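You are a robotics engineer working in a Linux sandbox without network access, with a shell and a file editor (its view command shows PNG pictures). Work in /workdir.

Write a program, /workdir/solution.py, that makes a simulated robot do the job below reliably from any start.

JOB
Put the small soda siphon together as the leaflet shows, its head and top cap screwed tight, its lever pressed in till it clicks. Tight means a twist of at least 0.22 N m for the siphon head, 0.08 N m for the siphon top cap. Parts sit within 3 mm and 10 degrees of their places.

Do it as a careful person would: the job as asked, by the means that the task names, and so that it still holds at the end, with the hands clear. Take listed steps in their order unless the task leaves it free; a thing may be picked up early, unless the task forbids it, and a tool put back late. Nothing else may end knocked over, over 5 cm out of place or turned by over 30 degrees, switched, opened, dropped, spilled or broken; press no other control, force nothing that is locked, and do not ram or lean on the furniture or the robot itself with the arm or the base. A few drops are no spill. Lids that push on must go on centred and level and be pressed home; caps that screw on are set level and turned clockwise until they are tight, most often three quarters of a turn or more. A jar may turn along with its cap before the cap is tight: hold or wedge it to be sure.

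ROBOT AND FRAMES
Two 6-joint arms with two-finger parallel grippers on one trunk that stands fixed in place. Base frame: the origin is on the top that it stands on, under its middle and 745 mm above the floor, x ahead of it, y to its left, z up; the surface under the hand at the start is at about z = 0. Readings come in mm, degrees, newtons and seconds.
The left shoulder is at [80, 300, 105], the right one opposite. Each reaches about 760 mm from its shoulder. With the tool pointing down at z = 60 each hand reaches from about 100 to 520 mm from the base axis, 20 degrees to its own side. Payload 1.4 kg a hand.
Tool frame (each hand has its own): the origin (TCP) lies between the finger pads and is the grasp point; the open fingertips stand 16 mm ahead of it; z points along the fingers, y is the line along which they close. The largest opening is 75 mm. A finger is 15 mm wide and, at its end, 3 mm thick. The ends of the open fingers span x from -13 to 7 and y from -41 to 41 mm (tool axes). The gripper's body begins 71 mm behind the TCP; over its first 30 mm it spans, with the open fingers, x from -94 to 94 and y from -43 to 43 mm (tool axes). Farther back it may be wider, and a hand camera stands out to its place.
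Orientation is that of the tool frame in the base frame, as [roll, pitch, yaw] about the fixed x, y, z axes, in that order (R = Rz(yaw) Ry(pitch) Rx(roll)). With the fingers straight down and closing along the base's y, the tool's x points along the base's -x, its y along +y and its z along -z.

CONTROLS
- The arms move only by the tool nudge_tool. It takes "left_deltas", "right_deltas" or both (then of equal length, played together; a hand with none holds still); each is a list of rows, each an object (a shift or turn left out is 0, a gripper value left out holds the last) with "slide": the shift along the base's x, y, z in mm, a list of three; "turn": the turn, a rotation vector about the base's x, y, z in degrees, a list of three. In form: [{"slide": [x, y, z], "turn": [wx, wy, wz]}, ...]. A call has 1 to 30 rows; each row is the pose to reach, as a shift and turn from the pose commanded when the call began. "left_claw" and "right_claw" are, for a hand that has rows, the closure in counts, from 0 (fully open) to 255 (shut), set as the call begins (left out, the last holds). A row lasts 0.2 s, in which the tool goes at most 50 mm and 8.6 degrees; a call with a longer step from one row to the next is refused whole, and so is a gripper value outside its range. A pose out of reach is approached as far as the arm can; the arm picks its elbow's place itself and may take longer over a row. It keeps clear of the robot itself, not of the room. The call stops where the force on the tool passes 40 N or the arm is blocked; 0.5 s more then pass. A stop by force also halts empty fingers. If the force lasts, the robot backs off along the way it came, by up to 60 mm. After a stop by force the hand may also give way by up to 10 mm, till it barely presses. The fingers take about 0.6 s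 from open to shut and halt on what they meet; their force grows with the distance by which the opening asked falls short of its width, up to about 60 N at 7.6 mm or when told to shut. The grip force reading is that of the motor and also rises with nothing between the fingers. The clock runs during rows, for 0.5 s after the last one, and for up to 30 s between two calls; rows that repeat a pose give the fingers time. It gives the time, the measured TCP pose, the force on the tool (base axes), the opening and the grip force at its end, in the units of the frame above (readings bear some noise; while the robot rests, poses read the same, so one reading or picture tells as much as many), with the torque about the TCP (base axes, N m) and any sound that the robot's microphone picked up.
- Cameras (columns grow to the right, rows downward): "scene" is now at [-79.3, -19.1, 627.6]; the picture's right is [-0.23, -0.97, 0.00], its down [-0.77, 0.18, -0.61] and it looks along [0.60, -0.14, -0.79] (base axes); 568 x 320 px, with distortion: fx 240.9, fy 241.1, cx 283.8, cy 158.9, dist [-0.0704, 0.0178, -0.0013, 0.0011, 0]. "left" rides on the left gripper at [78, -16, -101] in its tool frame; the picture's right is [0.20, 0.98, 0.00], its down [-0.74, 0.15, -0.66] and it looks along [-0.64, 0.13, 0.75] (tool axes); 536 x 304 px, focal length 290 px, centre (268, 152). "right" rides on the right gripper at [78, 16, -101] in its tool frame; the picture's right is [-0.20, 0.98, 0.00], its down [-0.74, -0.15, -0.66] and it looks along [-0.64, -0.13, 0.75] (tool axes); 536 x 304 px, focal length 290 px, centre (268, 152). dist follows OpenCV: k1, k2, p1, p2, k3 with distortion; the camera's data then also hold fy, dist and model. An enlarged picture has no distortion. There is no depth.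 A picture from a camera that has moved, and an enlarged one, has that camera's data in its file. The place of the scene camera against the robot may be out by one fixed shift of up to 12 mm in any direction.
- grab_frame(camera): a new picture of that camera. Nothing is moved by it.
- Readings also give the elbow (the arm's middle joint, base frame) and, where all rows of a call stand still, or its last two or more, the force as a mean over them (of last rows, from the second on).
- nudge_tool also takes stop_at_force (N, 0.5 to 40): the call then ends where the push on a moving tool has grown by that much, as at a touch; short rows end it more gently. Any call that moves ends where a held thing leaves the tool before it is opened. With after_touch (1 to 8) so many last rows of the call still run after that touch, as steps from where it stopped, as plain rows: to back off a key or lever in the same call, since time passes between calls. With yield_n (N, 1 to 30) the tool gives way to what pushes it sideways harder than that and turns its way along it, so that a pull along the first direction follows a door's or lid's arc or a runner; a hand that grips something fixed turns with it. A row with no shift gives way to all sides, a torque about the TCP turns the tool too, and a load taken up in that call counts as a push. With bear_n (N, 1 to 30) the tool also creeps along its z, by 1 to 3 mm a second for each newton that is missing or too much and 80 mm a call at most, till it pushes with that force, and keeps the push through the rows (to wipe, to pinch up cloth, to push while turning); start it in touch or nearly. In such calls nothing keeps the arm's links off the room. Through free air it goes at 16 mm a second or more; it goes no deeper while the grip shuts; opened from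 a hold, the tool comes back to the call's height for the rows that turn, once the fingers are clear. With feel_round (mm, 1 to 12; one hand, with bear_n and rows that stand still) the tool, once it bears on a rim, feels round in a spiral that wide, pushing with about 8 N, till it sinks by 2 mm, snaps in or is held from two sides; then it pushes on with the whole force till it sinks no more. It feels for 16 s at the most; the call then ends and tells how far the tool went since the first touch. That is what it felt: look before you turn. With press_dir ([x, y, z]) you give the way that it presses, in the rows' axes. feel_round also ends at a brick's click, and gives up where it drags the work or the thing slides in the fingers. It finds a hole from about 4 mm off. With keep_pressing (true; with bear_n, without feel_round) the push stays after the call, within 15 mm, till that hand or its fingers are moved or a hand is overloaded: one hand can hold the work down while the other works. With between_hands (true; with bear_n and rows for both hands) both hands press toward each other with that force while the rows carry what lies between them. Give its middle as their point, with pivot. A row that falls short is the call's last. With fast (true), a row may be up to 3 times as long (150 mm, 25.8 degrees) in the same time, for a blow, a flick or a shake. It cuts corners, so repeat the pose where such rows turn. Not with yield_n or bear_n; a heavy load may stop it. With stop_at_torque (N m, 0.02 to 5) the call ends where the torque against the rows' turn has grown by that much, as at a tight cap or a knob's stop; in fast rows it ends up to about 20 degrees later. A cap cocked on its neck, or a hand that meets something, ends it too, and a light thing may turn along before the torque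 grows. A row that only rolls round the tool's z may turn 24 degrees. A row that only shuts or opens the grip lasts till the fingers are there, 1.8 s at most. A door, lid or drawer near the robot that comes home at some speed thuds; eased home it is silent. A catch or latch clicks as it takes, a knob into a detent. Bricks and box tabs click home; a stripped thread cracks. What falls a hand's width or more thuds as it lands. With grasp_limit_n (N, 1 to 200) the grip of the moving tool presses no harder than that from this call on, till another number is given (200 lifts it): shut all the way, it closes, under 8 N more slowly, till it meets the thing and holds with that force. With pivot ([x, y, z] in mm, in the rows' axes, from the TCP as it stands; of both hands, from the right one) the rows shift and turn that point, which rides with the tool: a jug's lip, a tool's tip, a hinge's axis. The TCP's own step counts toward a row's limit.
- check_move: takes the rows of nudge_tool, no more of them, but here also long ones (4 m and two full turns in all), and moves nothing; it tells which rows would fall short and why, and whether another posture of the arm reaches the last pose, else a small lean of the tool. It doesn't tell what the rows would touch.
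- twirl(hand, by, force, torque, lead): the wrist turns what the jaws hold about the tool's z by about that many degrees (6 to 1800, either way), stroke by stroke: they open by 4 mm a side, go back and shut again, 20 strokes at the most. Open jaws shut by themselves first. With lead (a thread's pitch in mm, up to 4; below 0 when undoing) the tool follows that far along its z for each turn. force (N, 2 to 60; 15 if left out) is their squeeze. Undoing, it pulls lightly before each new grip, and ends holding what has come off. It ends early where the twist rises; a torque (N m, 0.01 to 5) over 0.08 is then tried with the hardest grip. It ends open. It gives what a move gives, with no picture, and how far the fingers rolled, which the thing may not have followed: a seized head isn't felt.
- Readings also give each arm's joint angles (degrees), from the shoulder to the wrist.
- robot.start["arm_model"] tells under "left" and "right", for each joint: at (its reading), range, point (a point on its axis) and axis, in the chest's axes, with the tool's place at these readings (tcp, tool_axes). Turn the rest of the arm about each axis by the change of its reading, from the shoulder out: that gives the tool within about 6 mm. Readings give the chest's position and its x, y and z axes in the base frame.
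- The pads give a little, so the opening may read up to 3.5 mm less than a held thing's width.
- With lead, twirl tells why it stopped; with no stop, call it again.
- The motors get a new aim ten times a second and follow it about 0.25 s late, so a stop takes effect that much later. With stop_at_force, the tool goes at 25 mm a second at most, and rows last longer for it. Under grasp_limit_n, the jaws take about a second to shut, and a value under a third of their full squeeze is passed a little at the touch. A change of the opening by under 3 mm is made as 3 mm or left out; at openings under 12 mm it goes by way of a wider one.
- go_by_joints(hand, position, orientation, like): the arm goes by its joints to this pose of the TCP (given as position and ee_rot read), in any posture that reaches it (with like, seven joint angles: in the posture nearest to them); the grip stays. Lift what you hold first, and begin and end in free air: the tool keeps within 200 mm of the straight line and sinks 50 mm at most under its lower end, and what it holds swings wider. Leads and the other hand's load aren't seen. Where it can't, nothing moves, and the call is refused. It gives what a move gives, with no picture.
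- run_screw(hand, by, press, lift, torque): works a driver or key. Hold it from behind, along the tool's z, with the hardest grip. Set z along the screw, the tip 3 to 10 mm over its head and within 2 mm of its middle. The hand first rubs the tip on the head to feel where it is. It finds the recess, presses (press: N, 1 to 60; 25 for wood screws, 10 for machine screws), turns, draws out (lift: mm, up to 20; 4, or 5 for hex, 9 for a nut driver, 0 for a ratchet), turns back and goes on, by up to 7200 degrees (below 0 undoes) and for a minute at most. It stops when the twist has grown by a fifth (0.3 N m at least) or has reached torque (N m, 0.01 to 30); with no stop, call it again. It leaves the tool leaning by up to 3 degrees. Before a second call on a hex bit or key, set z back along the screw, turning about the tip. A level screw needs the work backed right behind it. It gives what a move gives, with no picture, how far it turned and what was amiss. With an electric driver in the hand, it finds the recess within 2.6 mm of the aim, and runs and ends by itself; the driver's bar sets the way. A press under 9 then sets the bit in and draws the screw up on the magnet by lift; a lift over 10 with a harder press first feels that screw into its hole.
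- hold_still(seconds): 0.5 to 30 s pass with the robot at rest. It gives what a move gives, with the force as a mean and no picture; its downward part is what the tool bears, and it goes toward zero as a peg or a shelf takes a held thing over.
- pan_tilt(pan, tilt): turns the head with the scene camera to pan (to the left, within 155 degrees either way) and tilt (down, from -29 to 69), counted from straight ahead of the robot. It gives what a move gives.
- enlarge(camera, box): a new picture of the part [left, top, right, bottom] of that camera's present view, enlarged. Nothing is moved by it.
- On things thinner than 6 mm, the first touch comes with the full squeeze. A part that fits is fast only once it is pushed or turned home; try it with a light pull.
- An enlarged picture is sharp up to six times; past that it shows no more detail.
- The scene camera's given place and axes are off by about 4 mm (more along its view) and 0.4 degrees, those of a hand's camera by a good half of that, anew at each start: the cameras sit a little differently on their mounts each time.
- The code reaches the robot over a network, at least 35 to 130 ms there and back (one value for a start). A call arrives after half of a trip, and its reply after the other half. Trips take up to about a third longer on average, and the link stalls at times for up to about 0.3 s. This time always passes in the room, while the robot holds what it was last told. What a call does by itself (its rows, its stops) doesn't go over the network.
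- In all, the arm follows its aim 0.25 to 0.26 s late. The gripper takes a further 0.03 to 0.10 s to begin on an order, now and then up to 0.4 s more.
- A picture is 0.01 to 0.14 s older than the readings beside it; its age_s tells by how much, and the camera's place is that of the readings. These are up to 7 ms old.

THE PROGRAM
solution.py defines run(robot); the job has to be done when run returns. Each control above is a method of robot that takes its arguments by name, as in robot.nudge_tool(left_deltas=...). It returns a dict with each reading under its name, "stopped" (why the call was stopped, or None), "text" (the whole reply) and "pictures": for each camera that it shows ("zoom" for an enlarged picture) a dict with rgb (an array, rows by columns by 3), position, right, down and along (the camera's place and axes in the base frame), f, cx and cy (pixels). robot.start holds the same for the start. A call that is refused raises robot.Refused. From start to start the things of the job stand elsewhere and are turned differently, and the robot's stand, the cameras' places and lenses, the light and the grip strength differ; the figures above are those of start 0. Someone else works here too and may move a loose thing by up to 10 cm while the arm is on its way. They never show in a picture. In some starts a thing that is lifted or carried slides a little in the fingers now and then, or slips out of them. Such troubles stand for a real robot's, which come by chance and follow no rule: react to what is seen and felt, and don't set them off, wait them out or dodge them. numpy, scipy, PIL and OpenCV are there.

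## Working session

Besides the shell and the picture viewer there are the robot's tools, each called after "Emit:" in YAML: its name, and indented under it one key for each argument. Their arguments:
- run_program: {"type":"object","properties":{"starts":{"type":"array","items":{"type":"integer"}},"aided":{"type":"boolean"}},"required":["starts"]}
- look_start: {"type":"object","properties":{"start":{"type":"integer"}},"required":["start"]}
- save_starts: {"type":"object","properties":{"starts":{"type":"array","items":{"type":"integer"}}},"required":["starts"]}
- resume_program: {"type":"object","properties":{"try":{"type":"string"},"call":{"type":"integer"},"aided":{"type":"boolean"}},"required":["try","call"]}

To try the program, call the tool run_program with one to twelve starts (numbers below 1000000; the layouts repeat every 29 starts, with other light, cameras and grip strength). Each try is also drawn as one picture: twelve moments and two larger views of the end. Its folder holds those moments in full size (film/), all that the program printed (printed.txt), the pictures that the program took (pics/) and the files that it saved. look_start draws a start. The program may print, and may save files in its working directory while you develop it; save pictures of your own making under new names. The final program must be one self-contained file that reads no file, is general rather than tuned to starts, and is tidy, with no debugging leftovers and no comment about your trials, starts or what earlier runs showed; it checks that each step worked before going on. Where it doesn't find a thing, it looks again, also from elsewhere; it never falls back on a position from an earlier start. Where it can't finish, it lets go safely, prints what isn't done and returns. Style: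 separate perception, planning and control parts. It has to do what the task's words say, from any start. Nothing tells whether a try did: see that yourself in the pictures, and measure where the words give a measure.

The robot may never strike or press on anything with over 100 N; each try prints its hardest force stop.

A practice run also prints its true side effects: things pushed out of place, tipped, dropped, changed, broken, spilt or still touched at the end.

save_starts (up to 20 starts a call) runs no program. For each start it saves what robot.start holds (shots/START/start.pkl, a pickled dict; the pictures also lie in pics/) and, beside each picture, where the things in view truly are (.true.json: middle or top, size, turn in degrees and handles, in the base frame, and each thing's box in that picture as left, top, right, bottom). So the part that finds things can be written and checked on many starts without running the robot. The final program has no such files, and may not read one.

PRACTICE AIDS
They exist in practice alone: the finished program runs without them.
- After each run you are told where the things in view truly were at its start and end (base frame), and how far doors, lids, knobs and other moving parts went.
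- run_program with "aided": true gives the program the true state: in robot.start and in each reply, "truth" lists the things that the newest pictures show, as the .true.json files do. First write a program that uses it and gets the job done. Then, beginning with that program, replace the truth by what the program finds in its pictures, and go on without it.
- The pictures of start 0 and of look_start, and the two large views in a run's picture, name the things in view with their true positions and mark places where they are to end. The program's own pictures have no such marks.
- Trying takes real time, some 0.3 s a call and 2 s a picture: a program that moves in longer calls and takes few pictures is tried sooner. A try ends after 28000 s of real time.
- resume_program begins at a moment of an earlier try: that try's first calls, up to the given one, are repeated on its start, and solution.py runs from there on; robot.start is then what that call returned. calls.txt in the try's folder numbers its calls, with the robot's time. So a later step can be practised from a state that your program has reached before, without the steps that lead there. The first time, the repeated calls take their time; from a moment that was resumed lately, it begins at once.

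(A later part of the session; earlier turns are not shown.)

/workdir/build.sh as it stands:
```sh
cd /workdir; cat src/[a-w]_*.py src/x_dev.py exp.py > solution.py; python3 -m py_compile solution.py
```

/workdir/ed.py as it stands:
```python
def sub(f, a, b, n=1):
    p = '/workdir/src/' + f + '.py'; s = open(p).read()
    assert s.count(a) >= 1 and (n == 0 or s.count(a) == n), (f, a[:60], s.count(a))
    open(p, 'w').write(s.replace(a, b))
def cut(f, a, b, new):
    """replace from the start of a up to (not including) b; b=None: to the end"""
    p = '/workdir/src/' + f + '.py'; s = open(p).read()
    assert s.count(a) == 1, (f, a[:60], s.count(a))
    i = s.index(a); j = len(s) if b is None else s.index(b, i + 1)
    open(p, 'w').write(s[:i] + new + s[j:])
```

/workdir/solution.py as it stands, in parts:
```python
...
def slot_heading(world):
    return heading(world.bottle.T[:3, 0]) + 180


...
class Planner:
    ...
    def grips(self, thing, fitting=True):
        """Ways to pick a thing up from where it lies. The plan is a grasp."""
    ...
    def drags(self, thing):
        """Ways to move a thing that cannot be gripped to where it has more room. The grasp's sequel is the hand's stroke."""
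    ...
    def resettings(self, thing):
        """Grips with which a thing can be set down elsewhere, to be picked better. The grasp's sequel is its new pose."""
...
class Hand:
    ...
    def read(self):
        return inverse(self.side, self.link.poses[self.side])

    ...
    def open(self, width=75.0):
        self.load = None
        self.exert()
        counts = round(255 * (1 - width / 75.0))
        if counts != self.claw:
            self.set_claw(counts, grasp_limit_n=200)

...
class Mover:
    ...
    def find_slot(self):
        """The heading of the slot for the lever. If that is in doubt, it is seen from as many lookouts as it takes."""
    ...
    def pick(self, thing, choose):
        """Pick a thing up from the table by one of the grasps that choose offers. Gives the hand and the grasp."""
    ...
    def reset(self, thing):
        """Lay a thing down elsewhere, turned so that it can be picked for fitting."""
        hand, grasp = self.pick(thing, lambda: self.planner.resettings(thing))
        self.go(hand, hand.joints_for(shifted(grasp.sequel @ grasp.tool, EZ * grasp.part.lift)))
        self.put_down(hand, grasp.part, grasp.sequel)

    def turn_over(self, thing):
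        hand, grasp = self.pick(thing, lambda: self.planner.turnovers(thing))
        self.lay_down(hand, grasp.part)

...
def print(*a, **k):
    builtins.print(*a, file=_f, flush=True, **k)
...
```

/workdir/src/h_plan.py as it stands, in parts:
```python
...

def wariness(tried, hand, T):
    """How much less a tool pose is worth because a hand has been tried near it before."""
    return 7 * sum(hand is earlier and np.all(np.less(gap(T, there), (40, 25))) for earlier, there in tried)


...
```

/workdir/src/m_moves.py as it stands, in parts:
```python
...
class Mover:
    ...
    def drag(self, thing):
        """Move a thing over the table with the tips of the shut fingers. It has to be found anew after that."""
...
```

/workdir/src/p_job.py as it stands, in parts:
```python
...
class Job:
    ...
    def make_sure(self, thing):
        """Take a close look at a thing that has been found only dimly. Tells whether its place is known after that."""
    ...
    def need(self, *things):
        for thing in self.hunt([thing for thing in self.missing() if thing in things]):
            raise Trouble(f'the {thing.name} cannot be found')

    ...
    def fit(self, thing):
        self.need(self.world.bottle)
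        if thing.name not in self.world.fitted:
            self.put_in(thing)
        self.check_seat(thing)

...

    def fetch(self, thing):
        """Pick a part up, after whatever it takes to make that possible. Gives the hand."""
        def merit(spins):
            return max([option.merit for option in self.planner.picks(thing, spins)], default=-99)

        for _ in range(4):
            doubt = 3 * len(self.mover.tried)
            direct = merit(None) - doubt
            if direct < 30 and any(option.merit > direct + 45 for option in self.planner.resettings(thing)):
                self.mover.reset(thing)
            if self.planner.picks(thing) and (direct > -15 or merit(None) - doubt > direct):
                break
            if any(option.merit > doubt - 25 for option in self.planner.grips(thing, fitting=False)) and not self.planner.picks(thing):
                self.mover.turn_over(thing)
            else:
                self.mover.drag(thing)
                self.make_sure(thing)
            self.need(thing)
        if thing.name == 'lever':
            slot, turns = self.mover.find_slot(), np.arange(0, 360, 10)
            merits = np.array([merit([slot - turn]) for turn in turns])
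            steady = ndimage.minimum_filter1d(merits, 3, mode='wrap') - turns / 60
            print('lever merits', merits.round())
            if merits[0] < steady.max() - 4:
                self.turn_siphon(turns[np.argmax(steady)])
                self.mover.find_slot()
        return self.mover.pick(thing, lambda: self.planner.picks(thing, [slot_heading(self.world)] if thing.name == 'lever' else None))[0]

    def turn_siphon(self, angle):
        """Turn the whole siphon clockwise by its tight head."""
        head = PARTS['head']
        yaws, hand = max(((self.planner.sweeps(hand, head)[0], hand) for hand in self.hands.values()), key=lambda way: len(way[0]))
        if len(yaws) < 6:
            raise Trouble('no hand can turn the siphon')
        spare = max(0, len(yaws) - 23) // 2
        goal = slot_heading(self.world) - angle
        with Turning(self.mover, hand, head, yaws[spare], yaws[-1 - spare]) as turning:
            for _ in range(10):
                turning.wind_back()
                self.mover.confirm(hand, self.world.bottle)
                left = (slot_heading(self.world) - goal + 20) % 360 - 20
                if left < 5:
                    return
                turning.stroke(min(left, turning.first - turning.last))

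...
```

```bash
cd /workdir && cat src/n_siphon.py src/x_dev.py
```

```text
# =====================================================================================
# Control: putting a part into the siphon, and screwing it down
# =====================================================================================

class Mating:
    """A held part on its way into the siphon. Heights are those of its foot; the bias is how far it hangs from where it is reckoned."""

    def __init__(self, mover, hand, spin):
        self.mover, self.eyes, self.bottle = mover, mover.eyes, mover.world.bottle
        self.hand, self.watcher, self.thing, self.part = hand, mover.partner(hand), hand.load, hand.load.part
        self.spin = spin
        self.top = self.part.gates[0] + 14
        steep = unit(apply(inv(self.thing.in_hand), self.eyes.mounts[hand.side][:3, 3]))[2] > 0.8
        self.cameras = (self.watcher.side, 'scene') if steep or self.part.name == 'tube' else (hand.side, self.watcher.side, 'scene')
        self.bias, self.offset, self.height, self.lag = np.zeros(3), np.zeros(3), self.top, np.zeros(6)

    def pose_at(self, height):
        return pose(self.bottle.T[:3, 3] + height * EZ, rot_z(self.spin))

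    def tool(self, height):
        return shifted(self.pose_at(height), self.offset - self.bias) @ inv(self.thing.in_hand)

    @property
    def held(self):
        return shifted(self.hand.pose @ self.thing.in_hand, self.bias)

    @property
    def foot(self):
        return self.held[:3, 3] - self.bottle.T[:3, 3]

    @property
    def mouth(self):
        return self.pose_at(self.part.gates[0])[:3, 3]

    def present(self):
        """Bring the part over the siphon, and the other hand's camera to where it sees both from the side."""
        mover, eyes, hand = self.mover, self.eyes, self.hand
        mover.go(hand, hand.joints_for(self.tool(self.top)))
        mover.check_load(hand)
        cameras = [name for name in self.cameras if name != self.watcher.side and eyes.commands(name, self.mouth)]
        seen = hand.side in cameras and eyes.sight(hand, self.bottle)
        if not (self.post_watcher(*cameras[:1]) and eyes.sight(self.watcher, self.bottle) or seen):
            self.bottle.suspect = True
            raise Trouble('the bottle is not where it was')

    def post_watcher(self, camera=None):
        """Take the other hand to a lookout across the view of a camera. Tells whether there is one."""
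        watcher, blind = self.watcher, camera and heading(self.mouth - self.eyes.camera(camera).eye)
        for lookout in self.mover.planner.posts(self.hand, self.part, self.tool(self.part.release), blind)[:3]:
            watcher.open()
            if self.mover.drive(watcher, lookout.plan):
                return True
        return False

    def views(self, gate, reach):
        """Views of the part over a gate. If the cameras as they stand are not enough, the watcher goes round."""
        for name in self.cameras:
            yield self.eyes.over_siphon(name, self.thing, self.held, gate, reach)
        if self.post_watcher(self.watcher.side):
            yield self.eyes.over_siphon(self.watcher.side, self.thing, self.held, gate, reach)

    def measure(self, gate, reach):
        """See from two sides how the part truly hangs over a gate. Tells whether that worked."""
        T = self.eyes.compare(self.thing, self.views(gate, reach), self.held, gate, reach)
        if T is None:
            return False
        held = self.hand.pose @ self.thing.in_hand
        turn = align(held[:3, 2], T[:3, 2]) if self.thing.body.round else T[:3, :3] @ held[:3, :3].T
        held = turned(held, turn, apply(held, self.part.grip))
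        self.thing.in_hand, self.bias = inv(self.hand.pose) @ held, T[:3, 3] - held[:3, 3]
        print('  foot', self.foot, 'bias', self.bias)
        return True

    def sink(self, height, speed=6.0):
        """Straight down or up, allowing for the lag of the joints."""
        hand = self.hand
        path = [hand.joints_for(self.tool(z)) for z in np.linspace(self.height, height, 2 + int(abs(height - self.height) / 4))]
        self.height = height
        hand.require(hand.follow([hand.aim] + [q + hand.lead(q) + self.lag for q in path[1:]], speed))

    def hover(self, height, across):
        """Come down to a height in free air, again and again till the joints' lag in sinking is learnt."""
        for attempt in range(8):
            self.sink(height + 8)
            self.sink(height)
            miss = self.foot - self.offset - height * EZ
            settled = norm(miss[:2]) < across * max(1.0, attempt / 4) and abs(miss[2]) < 1.8
            self.lag += (0.25 if settled else 0.6) * np.clip(self.hand.joints_for(self.tool(height)) - self.hand.joints, -1.0, 1.0)
            if settled:
                break
        print('  hover', attempt, self.foot)

    def descend(self, height, leeway=2.0):
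        """Sink till the foot is at a height, pushing no more than gently. Tells whether it got about there."""
        self.sink(height, 6.0 if self.height - height < 40 else 10.0)
        if self.foot[2] > height + 1.0:
            self.sink(height - min(self.foot[2] - height, 3.0))
        state(self.hand, f'descend {height} foot {self.foot}')
        return self.foot[2] < height + leeway

    def insert(self):
        """Take the part down through its gates, to where it is let go."""
        gates = self.part.gates
        try:
            self.hover(gates[0] + 7, 3.0)
            if not (self.measure(gates[0], 4.0) or self.measure(gates[0], 10.0)):
                raise Trouble(f'the {self.part.name} cannot be seen over the siphon')
            for gate, below in zip(gates, [gate + 4 for gate in gates[1:]] + [self.part.release]):
                self.pass_gate(gate, below)
            if self.part.name == 'lever':
                self.press_home()
        except Trouble:
            self.bottle.oriented = False
            self.hand.exert(self.part.weight, apply(self.thing.in_hand, self.thing.body.centre))
            self.height = self.foot[2]
            self.sink(self.top)
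            raise

    def pass_gate(self, gate, below):
        """Line the part up over a gate and peck till it is through. Later rounds try a little to each side."""
        for attempt in range(6):
            self.offset = np.zeros(3)
            for _ in range(3):
                self.hover(gate + 3, 1.2)
                before = self.bias
                if not self.measure(gate, 3.0) or norm((self.bias - before)[:2]) < 1.2:
                    break
            self.offset = 0.8 * (attempt > 1) * direction(90 * attempt)
            for _ in range(3):
                self.hover(gate + 3, 0.6)
                if self.descend(max(gate - 5, below)) and (below >= gate - 5 or self.descend(below, self.part.leeway)):
                    return
                self.bottle.landmark = None
        raise Trouble(f'the {self.part.name} does not go in')

    def press_home(self):
        """Push ever harder till there is a click."""
        link = self.mover.link
        link.heard = []
        for force in range(6, 32, 3):
            self.hand.exert(-force, self.part.depth)
            self.sink(self.part.seat)
            state(self.hand, f'press {force} foot {self.foot}')
            if link.heard:
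                break
        self.hand.exert()
        self.sink(self.part.seat)
        if not link.heard:
            raise Trouble(f'the {self.part.name} does not click')

    def let_go(self):
        """Open the hand and draw it back."""
        hand = self.hand
        T = pose(self.mover.planner.site + EZ * (self.part.release if self.part.pitch else self.part.seat), rot_z(heading(self.held[:3, 0])))
        hand.relax()
        hand.open(self.part.opening)
        self.thing.shape, self.bottle.landmark = self.thing.body.shape, None
        self.mover.world.fit(self.thing, T)
        hand.line(backed(hand.pose, 35))


class Turning:
    """A hand that turns a part on the siphon clockwise, in strokes from a first heading to a last one.
    With a holder on the bottle that screws the part down; without one, the whole siphon turns."""

    def __init__(self, mover, hand, part, first, last, holder=None):
        self.mover, self.world, self.hand, self.part, self.holder = mover, mover.world, hand, part, holder
        self.first, self.last, self.yaw = first, last, last

    @property
    def height(self):
        return self.world.fitted[self.part.name][2, 3]

    @property
    def twist(self):
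        """The twist between the two hands: the mean of three rough readings."""
        return (self.hand.torque[2] - self.hand.effort(twisting=True)[3] - self.holder.torque[2]) / 3

    def tool(self, yaw):
        return self.mover.planner.turning_pose(self.part, self.height, yaw)

    def __enter__(self):
        hand, partner = self.hand, self.mover.partner(self.hand)
        hand.open(self.part.opening)
        if partner.idle:
            self.mover.rest(partner, hand.arm_balls(np.array([hand.joints_for(self.tool(yaw)) for yaw in np.linspace(self.first, self.last, 5)])))
        self.mover.go(hand, hand.joints_for(backed(self.tool(self.last), 35)))
        self.mover.confirm(hand, self.world.bottle)
        if self.holder:
            self.mover.take_hold(self.holder)
        hand.line(self.tool(self.last))
        return self

    def __exit__(self, *_):
        self.hand.relax()
        self.hand.open(self.part.opening)
        self.hand.line(backed(self.hand.pose, 35))

    def wind_back(self):
        hand = self.hand
        hand.require(hand.sweep([self.tool(yaw) for yaw in np.linspace(self.yaw, self.first, 2 + int((self.first - self.yaw) / 3))]))
        self.yaw = self.first

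    def stroke(self, span):
        """Grip, turn bit by bit and let go. Tells whether the part was so firm that the fingers slid on it."""
        hand, part, bottle = self.hand, self.part, self.world.bottle
        hand.reach(self.tool(self.first), part.depth, across=1.0, rise=1.5)
        if abs(hand.close(part.squeeze) - part.width + 1.5) > 2.7:
            raise Trouble(f'the grip on the {part.name} failed')
        start, centre, firm = hand.pose, apply(hand.pose, part.depth), False
        drop = min(part.pitch / 360, max(0.0, self.height - part.seat) / span) if self.holder else 0.0
        bottle.landmark, bottle.oriented = None, bottle.oriented and part.name != 'head'
        hand.exert(-1.5, part.depth)
        twists = []
        for turns in np.array_split(np.linspace(0, span, 2 + int(span / 2))[1:], math.ceil(span / 37) if self.holder else 1):
            hand.require(hand.sweep([shifted(turned(start, rot_z(-turn), centre), -EZ * drop * turn) for turn in turns], turn=5.0))
            firm = self.holder is not None and self.twist > part.firm
            if self.holder: twists.append((self.twist, hand.torque[2], -hand.effort(twisting=True)[3], -self.holder.torque[2]))
            if firm:
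                break
        turn = -rotvec(hand.pose[:3, :3] @ start[:3, :3].T)[2]
        print(f'stroke {part.name} h {self.height:.1f} turn {turn:.0f}', np.array(twists).ravel(), f'w {hand.opening}', bottle.T[:2, 3])
        hand.relax()
        hand.open(part.opening)
        self.yaw = self.first - turn
        self.world.fitted[part.name] = shifted(self.world.fitted[part.name], -EZ * drop * turn)
        if part.name == 'head' and not firm:
            bottle.T = bottle.T @ pose(rotation=rot_z(-turn))
        if self.holder:
            self.mover.follow_hold(self.holder)
        return firm

    def tighten(self):
        """Screw on till the fingers have slid in three strokes running. Tells whether it came to that."""
        span, firm = self.first - self.last, 0
        for _ in range(5 + math.ceil(360 / span * (1.2 + (self.height - self.part.seat) / self.part.pitch))):
            self.wind_back()
            firm = firm + 1 if self.stroke(span) else 0
            if firm == 3:
                return True
        return False


import pickle, os, builtins
np.set_printoptions(precision=2, suppress=True, linewidth=200)
_f = open('out.txt', 'w')
def print(*a, **k):
    builtins.print(*a, file=_f, flush=True, **k)
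os.makedirs('tr', exist_ok=True); _n = [0]
def trace(tag, view, items, fit=None):
    _n[0] += 1; k = 1.5
    im = cv2.resize(view.rgb[..., ::-1], None, fx=k, fy=k, interpolation=cv2.INTER_CUBIC)
    for shape, T in items:
        e = Edges(view, shape, T, spacing=6)
        if len(e):
            for p in e.pixels(T)[0]: cv2.circle(im, tuple(int(v) for v in np.round(((p+.5)*k-.5)*16)), 14, (0,255,0), -1, cv2.LINE_AA, 4)
    text = f'{_n[0]} {tag}' + (f' {fit.score:.2f} n{fit.count:.0f}' if fit else '')
    cv2.putText(im, text, (3, 18), 0, 0.6, (0,255,255), 2); cv2.imwrite(f'tr/{_n[0]:03d}.jpg', im)
    pickle.dump(dict(tag=tag, rgb=view.rgb, frame=view.frame, f=view.f, centre=view.centre, dist=view.dist, poses=[T for _, T in items], covers=[T for _, T in view.covers], fit=fit and (fit.score, fit.T)), open(f'tr/{_n[0]:03d}.pkl', 'wb'))
    print('  #', text, *([fit.position, 'axis', np.degrees(fit.axis[:2])] if fit else []))
NAMES = {'bottle':'small siphon bottle','seal':'neck seal','tube':'dip tube','head':'siphon head','plunger':'valve plunger','lever':'siphon lever','spring':'valve spring','cap':'siphon top cap'}
def state(hand, tag=''):
    r = hand.link.readings
    print(f'{tag} t{r["clock"]} {hand.side} p', hand.pose[:3,3], 'lag', hand.lag, 'E', hand.effort(twisting=True), 'F', hand.force, 'M', hand.torque, 'w', hand.opening, r[hand.side+'_grip_force'], r['stopped'] if 'stopped' in r else '', {k: v for k, v in r.items() if not k.startswith(('left', 'right', 'chest', 'head pan', 'clock', 'text', 'pictures', 'stopped', 'truth'))})
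_calls = [0]; _call = Link.call; _truth = {}
def _counted(self, tool, **a):
    r = _call(self, tool, **a); _calls[0] += 1
    if r.get('heard'): print('  SOUND', _calls[0], r['heard'])
    if r.get('stopped'): print('  STOPPED', _calls[0], r['stopped'])
    for t in r.get('truth') or []:
        o = _truth.get(t['name'])
        if o is None or norm(np.subtract(o['centre'], t['centre'])) > 30: pass
        _truth[t['name']] = t
    return r
Link.call = _counted
class _P(pickle.Pickler):
    def persistent_id(s, o):
        if isinstance(o, type) and globals().get(o.__name__) is o and o.__module__ == Link.__module__: return ('cls', o.__name__)
        if isinstance(o, Part) and PARTS[o.name] is o: return ('part', o.name)
        if isinstance(o, Body): return ('body', o.name)
        if isinstance(o, Shape):
            for k, v in SHAPES.items():
                if v is o: return ('shape', k)
        if o is s.robot: return ('robot', 0)
class _U(pickle.Unpickler):
    def persistent_load(s, k): return s.robot if k[0] == 'robot' else {'cls': globals(), 'part': PARTS, 'body': BODIES, 'shape': SHAPES}[k[0]][k[1]]
import time; _t0 = time.time()
def checkpoint(job, title):
    m = job.mover; k = 12 - len(job.steps)
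    if k:
        for v in m.eyes.whole.values(): v._tone = {}
        m.link.call('hold_still', seconds=0.5)
        with open(f'ck_{k}.pkl', 'wb') as f:
            p = _P(f); p.robot = m.link.robot; p.dump((m, _calls[0]))
    print(f'===== STEP {k} {title}: call {_calls[0]} clock {m.link.readings["clock"]} real {time.time() - _t0:.0f} cpu {time.process_time():.0f}')
def resume(robot, run, k):
    import glob
    with open(glob.glob(f'/workdir/runs/{run}/ck_{k}.pkl')[0], 'rb') as f:
        u = _U(f); u.robot = robot; m, _calls[0] = u.load()
    real = globals()['Mover']; globals()['Mover'] = lambda robot: m
    job = Job(robot); globals()['Mover'] = real; job.steps = job.steps[k:]
    return job
_log = open('log.pkl', 'wb'); _send = Hand.send
def _logged(self, aims, **o):
    a0, q0 = self.aim, self.read; r = _send(self, aims, **o)
    pickle.dump(dict(side=self.side, a0=a0, q0=q0, aims=np.array(aims), q=self.read, F=self.force, M=self.torque, load=self.load and self.load.name, stopped=r['stopped'], o=o, w=self.opening, t=r['clock']), _log); _log.flush()
    return r
Hand.send = _logged
DROP = []; Thing.former = None
_travel = Hand.travel
def _dropping(self, corners, speed=36.0):
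    if self.load is not None and self.load.name in DROP:
        DROP.remove(self.load.name)
        path = np.vstack([between_joints(a, b, 8.0)[1:] for a, b in zip(corners, corners[1:])])
        rng = np.random.default_rng(int(abs(path.sum()) * 10)); k = int(len(path) * rng.uniform(0.1, 1.0))
        self.follow([self.aim] + list(path[:max(2, k)]), speed); claw = self.claw
        print('DROPPING', self.load.name, (self.pose @ self.load.in_hand)[:3, 3])
        self.set_claw(max(0, round(255 * (1 - (self.opening + 12) / 75)))); self.send([self.aim] * 2); self.set_claw(claw); self.send([self.aim] * 3)
        raise Trouble('dropped on purpose: ' + self.load.name)
    return _travel(self, corners, speed)
Hand.travel = _dropping
_run = run
def run(robot):
    import traceback
    try: (resume(robot, *RESUME).run if RESUME else lambda: _run(robot))()
    except Exception: print(traceback.format_exc()); builtins.print(traceback.format_exc()[-600:])
    builtins.print('\n'.join(l[:110] for l in open('out.txt').read().split('\n') if l.startswith(('Trouble', 'Not done', 'The siphon', '  STOPPED', 'no click', 'Traceback'))))
RESUME = None
```

```bash
cd /workdir && cat > e1.py <<'EOF'
from ed import *
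cut('p_job', "    def fetch(self, thing):", "    def turn_siphon(self, angle):", '''    def fetch(self, thing):
        """Pick a part up, after whatever it takes to make that possible. Gives the hand."""
        for _ in range(4):
            if not self.make_handy(thing):
                break
            self.mover.tried = []
            self.need(thing)
        if thing.name == 'lever':
            self.face_slot(thing)
        return self.mover.pick(thing, lambda: self.planner.picks(thing, [slot_heading(self.world)] if thing.name == 'lever' else None))[0]

    def make_handy(self, thing):
        """Move a part that lies badly for being picked and fitted. Tells whether it has been moved."""
        doubt, picks = 3 * len(self.mover.tried), self.planner.picks(thing)
        direct = top_merit(picks) - doubt
        if direct > 30:
            return False
        if max(direct - 10, top_merit(self.planner.grips(thing, fitting=False)) - doubt) < -12 and self.planner.drags(thing):
            self.mover.drag(thing)
            self.make_sure(thing)
        elif top_merit(self.planner.resettings(thing)) > direct + 45:
            self.mover.reset(thing)
        elif not picks:
            self.mover.turn_over(thing)
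        else:
            return False
        return True

    def face_slot(self, lever):
        """Turn the siphon, if the lever is then easier to fit."""
        slot, turns = self.mover.find_slot(), np.arange(0, 360, 10)
        merits = np.array([top_merit(self.planner.picks(lever, [slot - turn])) for turn in turns])
        steady = ndimage.minimum_filter1d(merits, 3, mode='wrap') - turns / 60
        print('lever merits', merits.round())
        if merits[0] < steady.max() - 4:
            self.turn_siphon(turns[np.argmax(steady)])
            self.mover.find_slot()

''')
sub('h_plan', '''def wariness(tried''', '''def top_merit(options):
    return max((option.merit for option in options), default=-99.0)


def wariness(tried''')
EOF
cat ed.py; python3 e1.py && sh build.sh && grep -n "def turn_siphon" -B3 -A3 src/p_job.py | head -20; python3 -c "import ast;ast.parse(open('solution.py').read())"
```

```text
def sub(f, a, b, n=1):
    p = '/workdir/src/' + f + '.py'; s = open(p).read()
    assert s.count(a) >= 1 and (n == 0 or s.count(a) == n), (f, a[:60], s.count(a))
    open(p, 'w').write(s.replace(a, b))
def cut(f, a, b, new):
    """replace from the start of a up to (not including) b; b=None: to the end"""
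    p = '/workdir/src/' + f + '.py'; s = open(p).read()
    assert s.count(a) == 1, (f, a[:60], s.count(a))
    i = s.index(a); j = len(s) if b is None else s.index(b, i + 1)
    open(p, 'w').write(s[:i] + new + s[j:])
238-            self.turn_siphon(turns[np.argmax(steady)])
239-            self.mover.find_slot()
240-
241:    def turn_siphon(self, angle):
242-        """Turn the whole siphon clockwise by its tight head."""
243-        head = PARTS['head']
244-        yaws, hand = max(((self.planner.sweeps(hand, head)[0], hand) for hand in self.hands.values()), key=lambda way: len(way[0]))
```

Emit:
run_program:
  starts: [85,81]

```text
start 85: the program ran to its end; ended at 1176 s after 715 calls; force stops 0; side effects: none; picture: runs/068_start85/film.png
truly, at the start (base frame, mm): small siphon bottle middle [18.0, 543.0, 93.0], turned -30.0 degrees; dip tube middle [231.0, 565.0, 100.0], turned -102.0 degrees; valve plunger middle [-12.0, 292.0, 19.0], turned 95.0 degrees; valve spring middle [228.0, 143.0, 8.0], turned -40.0 degrees; siphon head middle [198.0, 436.0, 13.0], turned 134.0 degrees; siphon lever middle [242.0, 206.0, 7.0], turned -37.0 degrees; siphon top cap middle [154.0, 218.0, 14.0], turned -70.0 degrees; bicarbonate box middle [505.0, -220.0, 85.0], turned -100.0 degrees; tube stand middle [231.0, 564.0, 25.0], turned -102.0 degrees; siphon leaflet middle [433.0, 685.0, 133.0], turned -89.0 degrees
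truly, at the end (base frame, mm): small siphon bottle middle [18.0, 543.0, 93.0], turned -30.0 degrees; neck seal middle [283.0, -5.0, 6.0], turned -142.0 degrees; dip tube middle [231.0, 565.0, 100.0], turned -102.0 degrees; valve plunger middle [-12.0, 292.0, 19.0], turned 95.0 degrees; siphon head middle [198.0, 436.0, 13.0], turned 134.0 degrees; siphon lever middle [242.0, 206.0, 7.0], turned -37.0 degrees; siphon top cap middle [154.0, 218.0, 14.0], turned -70.0 degrees
Trouble: there is no way to grip the seal
Trouble: the seal is not where it was
Trouble: there is no way to grip the seal
Trouble: there is no way to grip the seal
Trouble: there is no way to grip the seal
Trouble: there is no way to grip the seal
Trouble: there is no way to grip the seal
Trouble: there is no way to grip the seal
Not done: put the seal in place; put the tube in place; put the head in place; screw the head tight; put the p

start 81: the program ran to its end; ended at 1197 s after 817 calls; force stops 0; side effects: none; picture: runs/068_start81/film.png
truly, at the start (base frame, mm): small siphon bottle middle [200.0, 196.0, 93.0], turned -138.0 degrees; neck seal middle [261.0, 348.0, 6.0], turned 164.0 degrees; dip tube middle [207.0, 557.0, 100.0], turned -56.0 degrees; valve plunger middle [-14.0, 274.0, 19.0], turned 176.0 degrees; siphon head middle [-39.0, 611.0, 13.0], turned -57.0 degrees; siphon lever middle [243.0, 39.0, 7.0], turned -21.0 degrees; siphon top cap middle [365.0, 68.0, 14.0], turned -12.0 degrees; bicarbonate box middle [505.0, -220.0, 85.0], turned -100.0 degrees; siphon leaflet middle [424.0, 621.0, 133.0], turned -87.0 degrees; tube stand middle [207.0, 557.0, 25.0], turned -56.0 degrees
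truly, at the end (base frame, mm): small siphon bottle middle [331.0, -68.0, 93.0], turned -175.0 degrees; dip tube middle [331.0, -68.0, 113.0], turned -175.0 degrees; valve spring middle [330.0, -68.0, 231.0], turned -110.0 degrees; siphon head middle [316.0, -81.0, 202.0], turned 40.0 degrees; siphon lever middle [351.0, -51.0, 225.0], turned 40.0 degrees; siphon top cap middle [331.0, -68.0, 238.0], turned 25.0 degrees
The siphon is put together.
```

```bash
cd /workdir && cat o.sh; W=150 sh o.sh 068_start85 | tail -120
```

```text
# o.sh [run] : condensed out.txt
d=/workdir/runs/$1; [ -n "$1" -a -d "$d" ] || d=$(ls -d /workdir/runs/${1:-}* | tail -1)
cut -c1-${W:-170} $d/out.txt | grep -v "single\|# [0-9]* siphon\|examine\|gone \[\]\|mount"
at grasp t777.8 right p [282.29  -0.79  22.09] lag [-0.37  1.31  3.22] E [ 0.03 -0.23 -1.34  0.06] F [4.  4.5 0.1] M [-0.01  0.06 -0.01] w 50.0 0.1 No
lifted t781.4 right p [281.52  -2.29  43.02] lag [-0.98 -0.77 -3.66] E [-0.03  0.02  1.63  0.01] F [ 1.4  2.3 -0.9] M [-0.01  0.    0.01] w 24.3 1.7 N
  # 112 inspect seal 0.68 n182 [282.28  -1.64  17.88] axis [-0.38 -1.39]
   in hand change [-0.48 -1.99 -0.05] [-2.76 -0.38  3.06]
  # 113 inspect seal 0.64 n188 [277.35   0.32  23.43] axis [-0.02 -0.31]
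   in hand change [-0.59 -0.19 -0.03] [-0.03 -0.06  0.01]
put down t788.5 right p [280.91   1.79  23.47] lag [-1.37  1.47  3.61] E [-0.11 -0.06 -1.07  0.01] F [-0.9 -0.3  1.4] M [-0.03  0.01  0.  ] w 24.3 1.9
  # 114 sight seal 0.87 n208 [278.16   1.96   0.1 ] axis [ 0.08 -0.19]
  # 115 sight seal 0.83 n231 [277.76   2.51   0.19] axis [ 0.02 -0.15]
approach seal right 944 merit 34 lean 0 [54.9  34.62 81.61 61.3   0.21  2.08]
  # 116 sight seal 0.86 n230 [278.33   1.56  -0.25] axis [0.06 0.  ]
  # 117 sight seal 0.84 n228 [278.21   2.08  -0.01] axis [0.08 0.02]
at grasp t819.8 right p [279.48   3.36  21.67] lag [-2.74  1.13  1.99] E [ 0.01  0.11 -0.81  0.  ] F [ 0.7 -0.4 -1.1] M [ 0.01 -0.02  0.03] w 50.0 0.1
lifted t823.6 right p [278.43   3.58  42.77] lag [-1.34 -0.46 -3.56] E [0.13 0.03 1.54 0.01] F [ 0.  -0.4 -1.4] M [ 0.   -0.02  0.03] w 24.3 2.5 None 
  # 118 inspect seal 0.66 n183 [279.41   3.9   16.63] axis [-1.18 -2.49]
   in hand change [-0.55 -3.08 -0.07] [-2.51 -0.68  4.47]
  # 119 inspect seal 0.60 n191 [280.71  -0.06  24.73] axis [ 0.27 -0.39]
   in hand change [-0.1  -0.31 -0.03] [-0.18 -0.03  0.3 ]
put down t830.8 right p [279.3    0.47  24.58] lag [-1.03  0.79  3.27] E [ 0.78 -0.21 -1.24 -0.  ] F [-0.4 -0.6  0.8] M [-0.04  0.04 -0.02] w 24.3 2.0
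  # 120 sight seal 0.88 n206 [280.6   -3.49  -0.1 ] axis [-0.04 -0.11]
Trouble: there is no way to grip the seal
  # 121 sight seal 0.85 n229 [281.17  -2.79  -0.62] axis [ 0.07 -0.1 ]
approach seal right 940 merit 34 lean 0 [54.26 33.99 82.65 60.91  0.2   0.27]
  # 122 sight seal 0.85 n228 [280.02  -2.57  -0.23] axis [0.   0.09]
  # 123 sight seal 0.85 n227 [281.22  -2.83  -0.24] axis [0.01 0.11]
at grasp t864.3 right p [281.89  -1.44  21.4 ] lag [-1.39  0.92  0.56] E [ 0.11 -0.11 -0.21  0.02] F [-1.9  0.4  0.1] M [ 0.   -0.04  0.01] w 50.0 0.1
lifted t867.6 right p [280.68  -3.16  41.71] lag [-0.4  -1.09 -3.37] E [-0.04 -0.04  1.55  0.  ] F [ 2.5  2.3 -0.6] M [-0.02  0.01 -0.02] w 24.3 0.6 N
  # 124 inspect seal 0.78 n187 [280.48  -3.18  21.28] axis [ 0.49 -1.3 ]
   in hand change [-1.25 -1.16 -0.2 ] [-1.83 -0.07 -0.97]
  # 125 inspect seal 0.72 n189 [277.25   0.29  23.84] axis [0.5  0.19]
   in hand change [-0.17  0.06  0.11] [ 0.12  0.01 -0.18]
put down t874.6 right p [280.07   1.02  19.56] lag [-2.75  1.62  5.04] E [-0.01  0.24 -1.53  0.01] F [0.  1.5 2. ] M [-0.07 -0.01 -0.06] w 24.3 0.7 No
  # 126 sight seal 0.87 n206 [277.87   2.     0.05] axis [ 0.09 -0.1 ]
  # 127 sight seal 0.85 n229 [279.3    1.12  -0.52] axis [-0.04 -0.06]
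approach seal right 951 merit 34 lean 0 [55.37 34.55 81.73 61.26  0.19 -3.01]
  # 128 sight seal 0.86 n229 [278.42   1.6   -0.54] axis [-0.06  0.09]
  # 129 sight seal 0.85 n227 [279.67   0.81  -0.34] axis [0.04 0.07]
at grasp t908.5 right p [279.92   2.89  21.45] lag [-3.28 -0.34 -3.1 ] E [0.21 0.12 1.32 0.02] F [ 0.5  0.4 -0.8] M [-0.02 -0.04 -0.03] w 50.0 0.1 Non
lifted t911.9 right p [279.26   3.64  45.56] lag [-1.13  0.06 -1.46] E [0.11 0.06 0.6  0.  ] F [-1.2 -1.2 -1.9] M [ 0.   -0.01  0.  ] w 24.3 1.5 None 
  # 130 inspect seal 0.71 n190 [278.75   2.35  21.04] axis [-1.04 -0.9 ]
   in hand change [ 0.3  -1.25  0.48] [-0.5  -0.29  3.06]
  # 131 inspect seal 0.65 n195 [277.94   0.21  23.09] axis [-1.4   0.53]
   in hand change [ 0.19 -1.46  0.28] [-0.02 -0.02  0.22]
put down t918.6 right p [282.33  -0.82  22.76] lag [-1.19 -0.08  2.82] E [-0.22 -0.07 -0.79  0.03] F [0.  0.6 1.1] M [-0.07 -0.04 -0.05] w 24.3 2.0 No
  # 132 sight seal 0.87 n206 [276.96  -1.18   0.21] axis [ 0.07 -0.17]
  # 133 sight seal 0.86 n228 [277.11  -0.83  -0.51] axis [-0.08  0.04]
approach seal right 941 merit 34 lean 0 [54.66 33.88 82.82 60.84  0.2   2.47]
  # 134 sight seal 0.86 n229 [276.97  -0.83  -0.31] axis [-0.02 -0.04]
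  # 135 sight seal 0.85 n228 [277.58  -1.1   -0.27] axis [-0.01  0.02]
at grasp t950.1 right p [277.66   1.02  21.07] lag [-1.97 -1.1  -2.  ] E [0.04 0.06 0.9  0.02] F [ 0.1 -0.4  0.5] M [ 0.03  0.02 -0.02] w 50.0 0.2 Non
lifted t953.5 right p [275.99  -0.3   43.28] lag [-1.37 -1.7  -2.87] E [0.   0.11 1.32 0.01] F [ 1.  -0.3 -1.6] M [ 0.   -0.03  0.03] w 24.3 1.9 None 
  # 136 inspect seal 0.63 n181 [277.21   0.66  16.98] axis [-1.19 -3.01]
   in hand change [-0.21 -3.61  0.07] [-3.21 -0.73  5.23]
  # 137 inspect seal 0.59 n190 [279.61  -0.89  22.76] axis [0.38 0.27]
   in hand change [-0.19 -0.1   0.04] [-0.09 -0.03  0.11]
put down t960.2 right p [279.12  -0.46  25.84] lag [-0.3  -0.67  3.17] E [ 0.25 -0.09 -1.39  0.12] F [ 2.1 -0.3  0.9] M [-0.02  0.01 -0.07] w 24.3 2.8
  # 138 sight seal 0.88 n207 [281.24  -4.15   0.01] axis [-0.1   0.05]
  # 139 sight seal 0.86 n229 [280.46  -2.63  -0.3 ] axis [-0.02 -0.07]
approach seal right 942 merit 34 lean 0 [54.68 33.95 82.69 60.9   0.17 -3.44]
  # 140 sight seal 0.87 n227 [280.5   -2.92  -0.6 ] axis [-0.01  0.17]
  # 141 sight seal 0.85 n226 [283.13  -4.18  -0.15] axis [0.17 0.09]
at grasp t988.7 right p [281.87  -2.5   21.57] lag [-2.42 -0.61  1.74] E [-0.01  0.1  -0.62 -0.04] F [-0.3  0.   0.1] M [ 0.   -0.02  0.07] w 50.0 0.1
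lifted t992.3 right p [279.62  -3.19  42.76] lag [-1.96 -0.88 -3.77] E [ 0.08 -0.11  1.79  0.01] F [ 0.1 -0.6 -1.6] M [ 0.   -0.01  0.02] w 24.3 1.2 N
  # 142 inspect seal 0.78 n188 [279.08  -3.95  20.2 ] axis [ 0.29 -0.11]
   in hand change [-0.4  -0.28 -0.17] [-0.58 -0.13  1.  ]
  # 143 inspect seal 0.73 n190 [277.     0.57  23.14] axis [-0.09  0.27]
   in hand change [-0.06 -0.29 -0.15] [-0.04 -0.02  0.04]
put down t1000.3 right p [280.26  -0.35  21.26] lag [-1.31 -0.48 -0.09] E [ 0.25  0.2   0.   -0.01] F [2.7 3.9 1.9] M [-0.02  0.03  0.  ] w 24.3 1.7 N
  # 144 sight seal 0.86 n206 [278.02  -0.45  -0.22] axis [ 0.06 -0.08]
Trouble: there is no way to grip the seal
  # 145 sight seal 0.85 n229 [278.84  -0.48  -0.35] axis [0.05 0.04]
approach seal right 939 merit 34 lean 0 [54.66 34.18 82.34 61.03  0.18  1.13]
  # 146 sight seal 0.86 n228 [277.91  -0.43  -0.31] axis [-0.02  0.12]
  # 147 sight seal 0.86 n226 [278.79  -0.25  -0.3 ] axis [ 0.03 -0.  ]
at grasp t1030.9 right p [279.19   0.85  21.  ] lag [-0.22 -1.02  0.65] E [-0.12 -0.09 -0.14  0.1 ] F [-5.9 -7.8 -1.5] M [-0.02 -0.02 -0.06] w 50.0 0.
lifted t1034.3 right p [277.98  -0.76  41.89] lag [-1.69 -1.39 -4.67] E [-0.08 -0.1   2.19  0.01] F [ 0.5  0.1 -0.9] M [0.02 0.   0.03] w 24.3 1.5 Non
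  # 148 inspect seal 0.71 n182 [278.51  -0.57  17.7 ] axis [-0.5 -1.2]
   in hand change [-0.32 -1.58 -0.03] [-1.96 -0.35  3.19]
  # 149 inspect seal 0.64 n187 [276.72  -0.28  23.13] axis [-1.41 -0.4 ]
   in hand change [-0.78 -1.62 -0.1 ] [-0.17 -0.13  0.48]
put down t1041.1 right p [280.89   0.72  21.68] lag [-0.73 -0.97  1.93] E [-0.21  0.24 -0.57  0.  ] F [-7.7 -6.5 -0.5] M [-0.03 -0.09 -0.08] w 24.3 1.
  # 150 sight seal 0.86 n205 [278.     0.54  -0.05] axis [0.07 0.01]
  # 151 sight seal 0.85 n229 [277.74   1.51  -0.29] axis [ 0.03 -0.09]
approach seal right 955 merit 34 lean 0 [55.36 34.37 82.01 61.16  0.16 -2.97]
  # 152 sight seal 0.86 n228 [278.59   0.3   -0.58] axis [-0.04  0.11]
  # 153 sight seal 0.85 n226 [278.34   0.9   -0.75] axis [0.1  0.08]
at grasp t1072.4 right p [279.65   2.64  22.03] lag [-0.65  1.14  2.68] E [-0.11 -0.12 -1.07 -0.01] F [0.1 0.3 0.6] M [ 0.01  0.01 -0.03] w 50.0 0.0 N
lifted t1076.0 right p [277.51   0.66  44.29] lag [-1.62 -1.39 -2.97] E [ 0.16  0.11  1.32 -0.01] F [ 1.7  2.7 -1.3] M [ 0.04 -0.01  0.03] w 24.3 1.5 
  # 154 inspect seal 0.64 n180 [279.08   1.63  17.52] axis [-1.5  -1.99]
   in hand change [-0.06 -3.29  0.04] [-4.19 -0.6   4.75]
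  # 155 inspect seal 0.60 n189 [280.44  -0.42  23.64] axis [0.53 0.22]
   in hand change [-0.4  -0.28 -0.13] [-0.25 -0.09  0.34]
put down t1083.2 right p [279.54  -0.97  24.88] lag [-1.09  0.19  3.37] E [ 0.43 -0.4  -1.3   0.05] F [-0.3 -0.6  0.6] M [ 0.01  0.07 -0.04] w 24.3 2.
  # 156 sight seal 0.88 n208 [281.05  -3.73   0.15] axis [-0.02 -0.02]
  # 157 sight seal 0.84 n228 [281.51  -3.48  -0.41] axis [ 0.09 -0.01]
approach seal right 932 merit 34 lean 0 [54.25 34.01 82.63 60.92  0.17 -0.85]
  # 158 sight seal 0.85 n226 [280.73  -2.92  -0.42] axis [-0.06  0.08]
  # 159 sight seal 0.84 n227 [281.14  -2.9   -0.32] axis [0.01 0.06]
at grasp t1114.1 right p [282.04  -1.84  21.28] lag [-2.23 -0.17  0.58] E [ 0.01 -0.15 -0.1  -0.02] F [-0.4 -1.  -0.4] M [ 0.01 -0.05  0.  ] w 50.0 0.
lifted t1117.9 right p [280.59  -3.21  42.61] lag [-0.99 -1.84 -3.77] E [0.05 0.12 1.7  0.01] F [-2.1 -2.4 -2.4] M [ 0.07 -0.03 -0.02] w 24.3 1.1 None
  # 160 inspect seal 0.78 n195 [279.44  -5.09  20.84] axis [0.42 0.86]
   in hand change [ 0.15  0.34 -0.14] [ 0.13 -0.11  0.51]
  # 161 inspect seal 0.73 n195 [276.98  -0.17  23.84] axis [0.09 0.07]
   in hand change [-0.06 -0.13 -0.01] [ 0.01 -0.01 -0.01]
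put down t1124.6 right p [281.97   0.45  20.54] lag [-1.72  0.77  4.18] E [ 0.06  0.48 -1.53 -0.  ] F [1.7 1.9 1.4] M [-0.06  0.01  0.01] w 24.3 1.1 N
  # 162 sight seal 0.86 n208 [279.3    0.85   0.02] axis [ 0.07 -0.2 ]
  # 163 sight seal 0.85 n231 [280.4    0.16  -0.35] axis [-0.05 -0.06]
approach seal right 936 merit 34 lean 0 [54.48 34.56 81.73 61.26  0.19  1.78]
  # 164 sight seal 0.85 n228 [280.03   0.83  -0.06] axis [-0.14 -0.06]
  # 165 sight seal 0.86 n228 [279.16   1.22  -0.33] axis [ 0.04 -0.02]
at grasp t1155.4 right p [280.29   2.23  21.03] lag [-0.26 -0.68 -0.96] E [-0.08 -0.18  0.57 -0.06] F [ 5.7  5.5 -0.4] M [-0.05  0.06  0.07] w 50.0 0.
lifted t1159.4 right p [278.59   0.31  42.87] lag [-0.63 -1.47 -3.37] E [-0.07  0.06  1.54  0.01] F [ 0.3 -0.6 -0.8] M [ 0.04 -0.04  0.01] w 24.3 2.2 
  # 166 inspect seal 0.64 n178 [280.08   2.08  17.55] axis [-0.72 -2.5 ]
   in hand change [-0.55 -3.15 -0.07] [-3.64 -0.58  4.28]
  # 167 inspect seal 0.59 n187 [279.74  -1.11  24.17] axis [0.49 0.12]
   in hand change [-0.27 -0.04 -0.  ] [-0.   -0.02 -0.01]
put down t1166.5 right p [279.21  -3.15  20.97] lag [-1.31 -1.54  1.43] E [ 0.3   0.03 -0.59 -0.01] F [-0.8 -0.6  0.5] M [ 0.08 -0.01 -0.03] w 24.3 1.
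  # 168 sight seal 0.87 n208 [279.96  -4.78   0.1 ] axis [0.03 0.09]
Trouble: there is no way to grip the seal
Not done: put the seal in place; put the tube in place; put the head in place; screw the head tight; put the plunger in place; put the lever in place;
```

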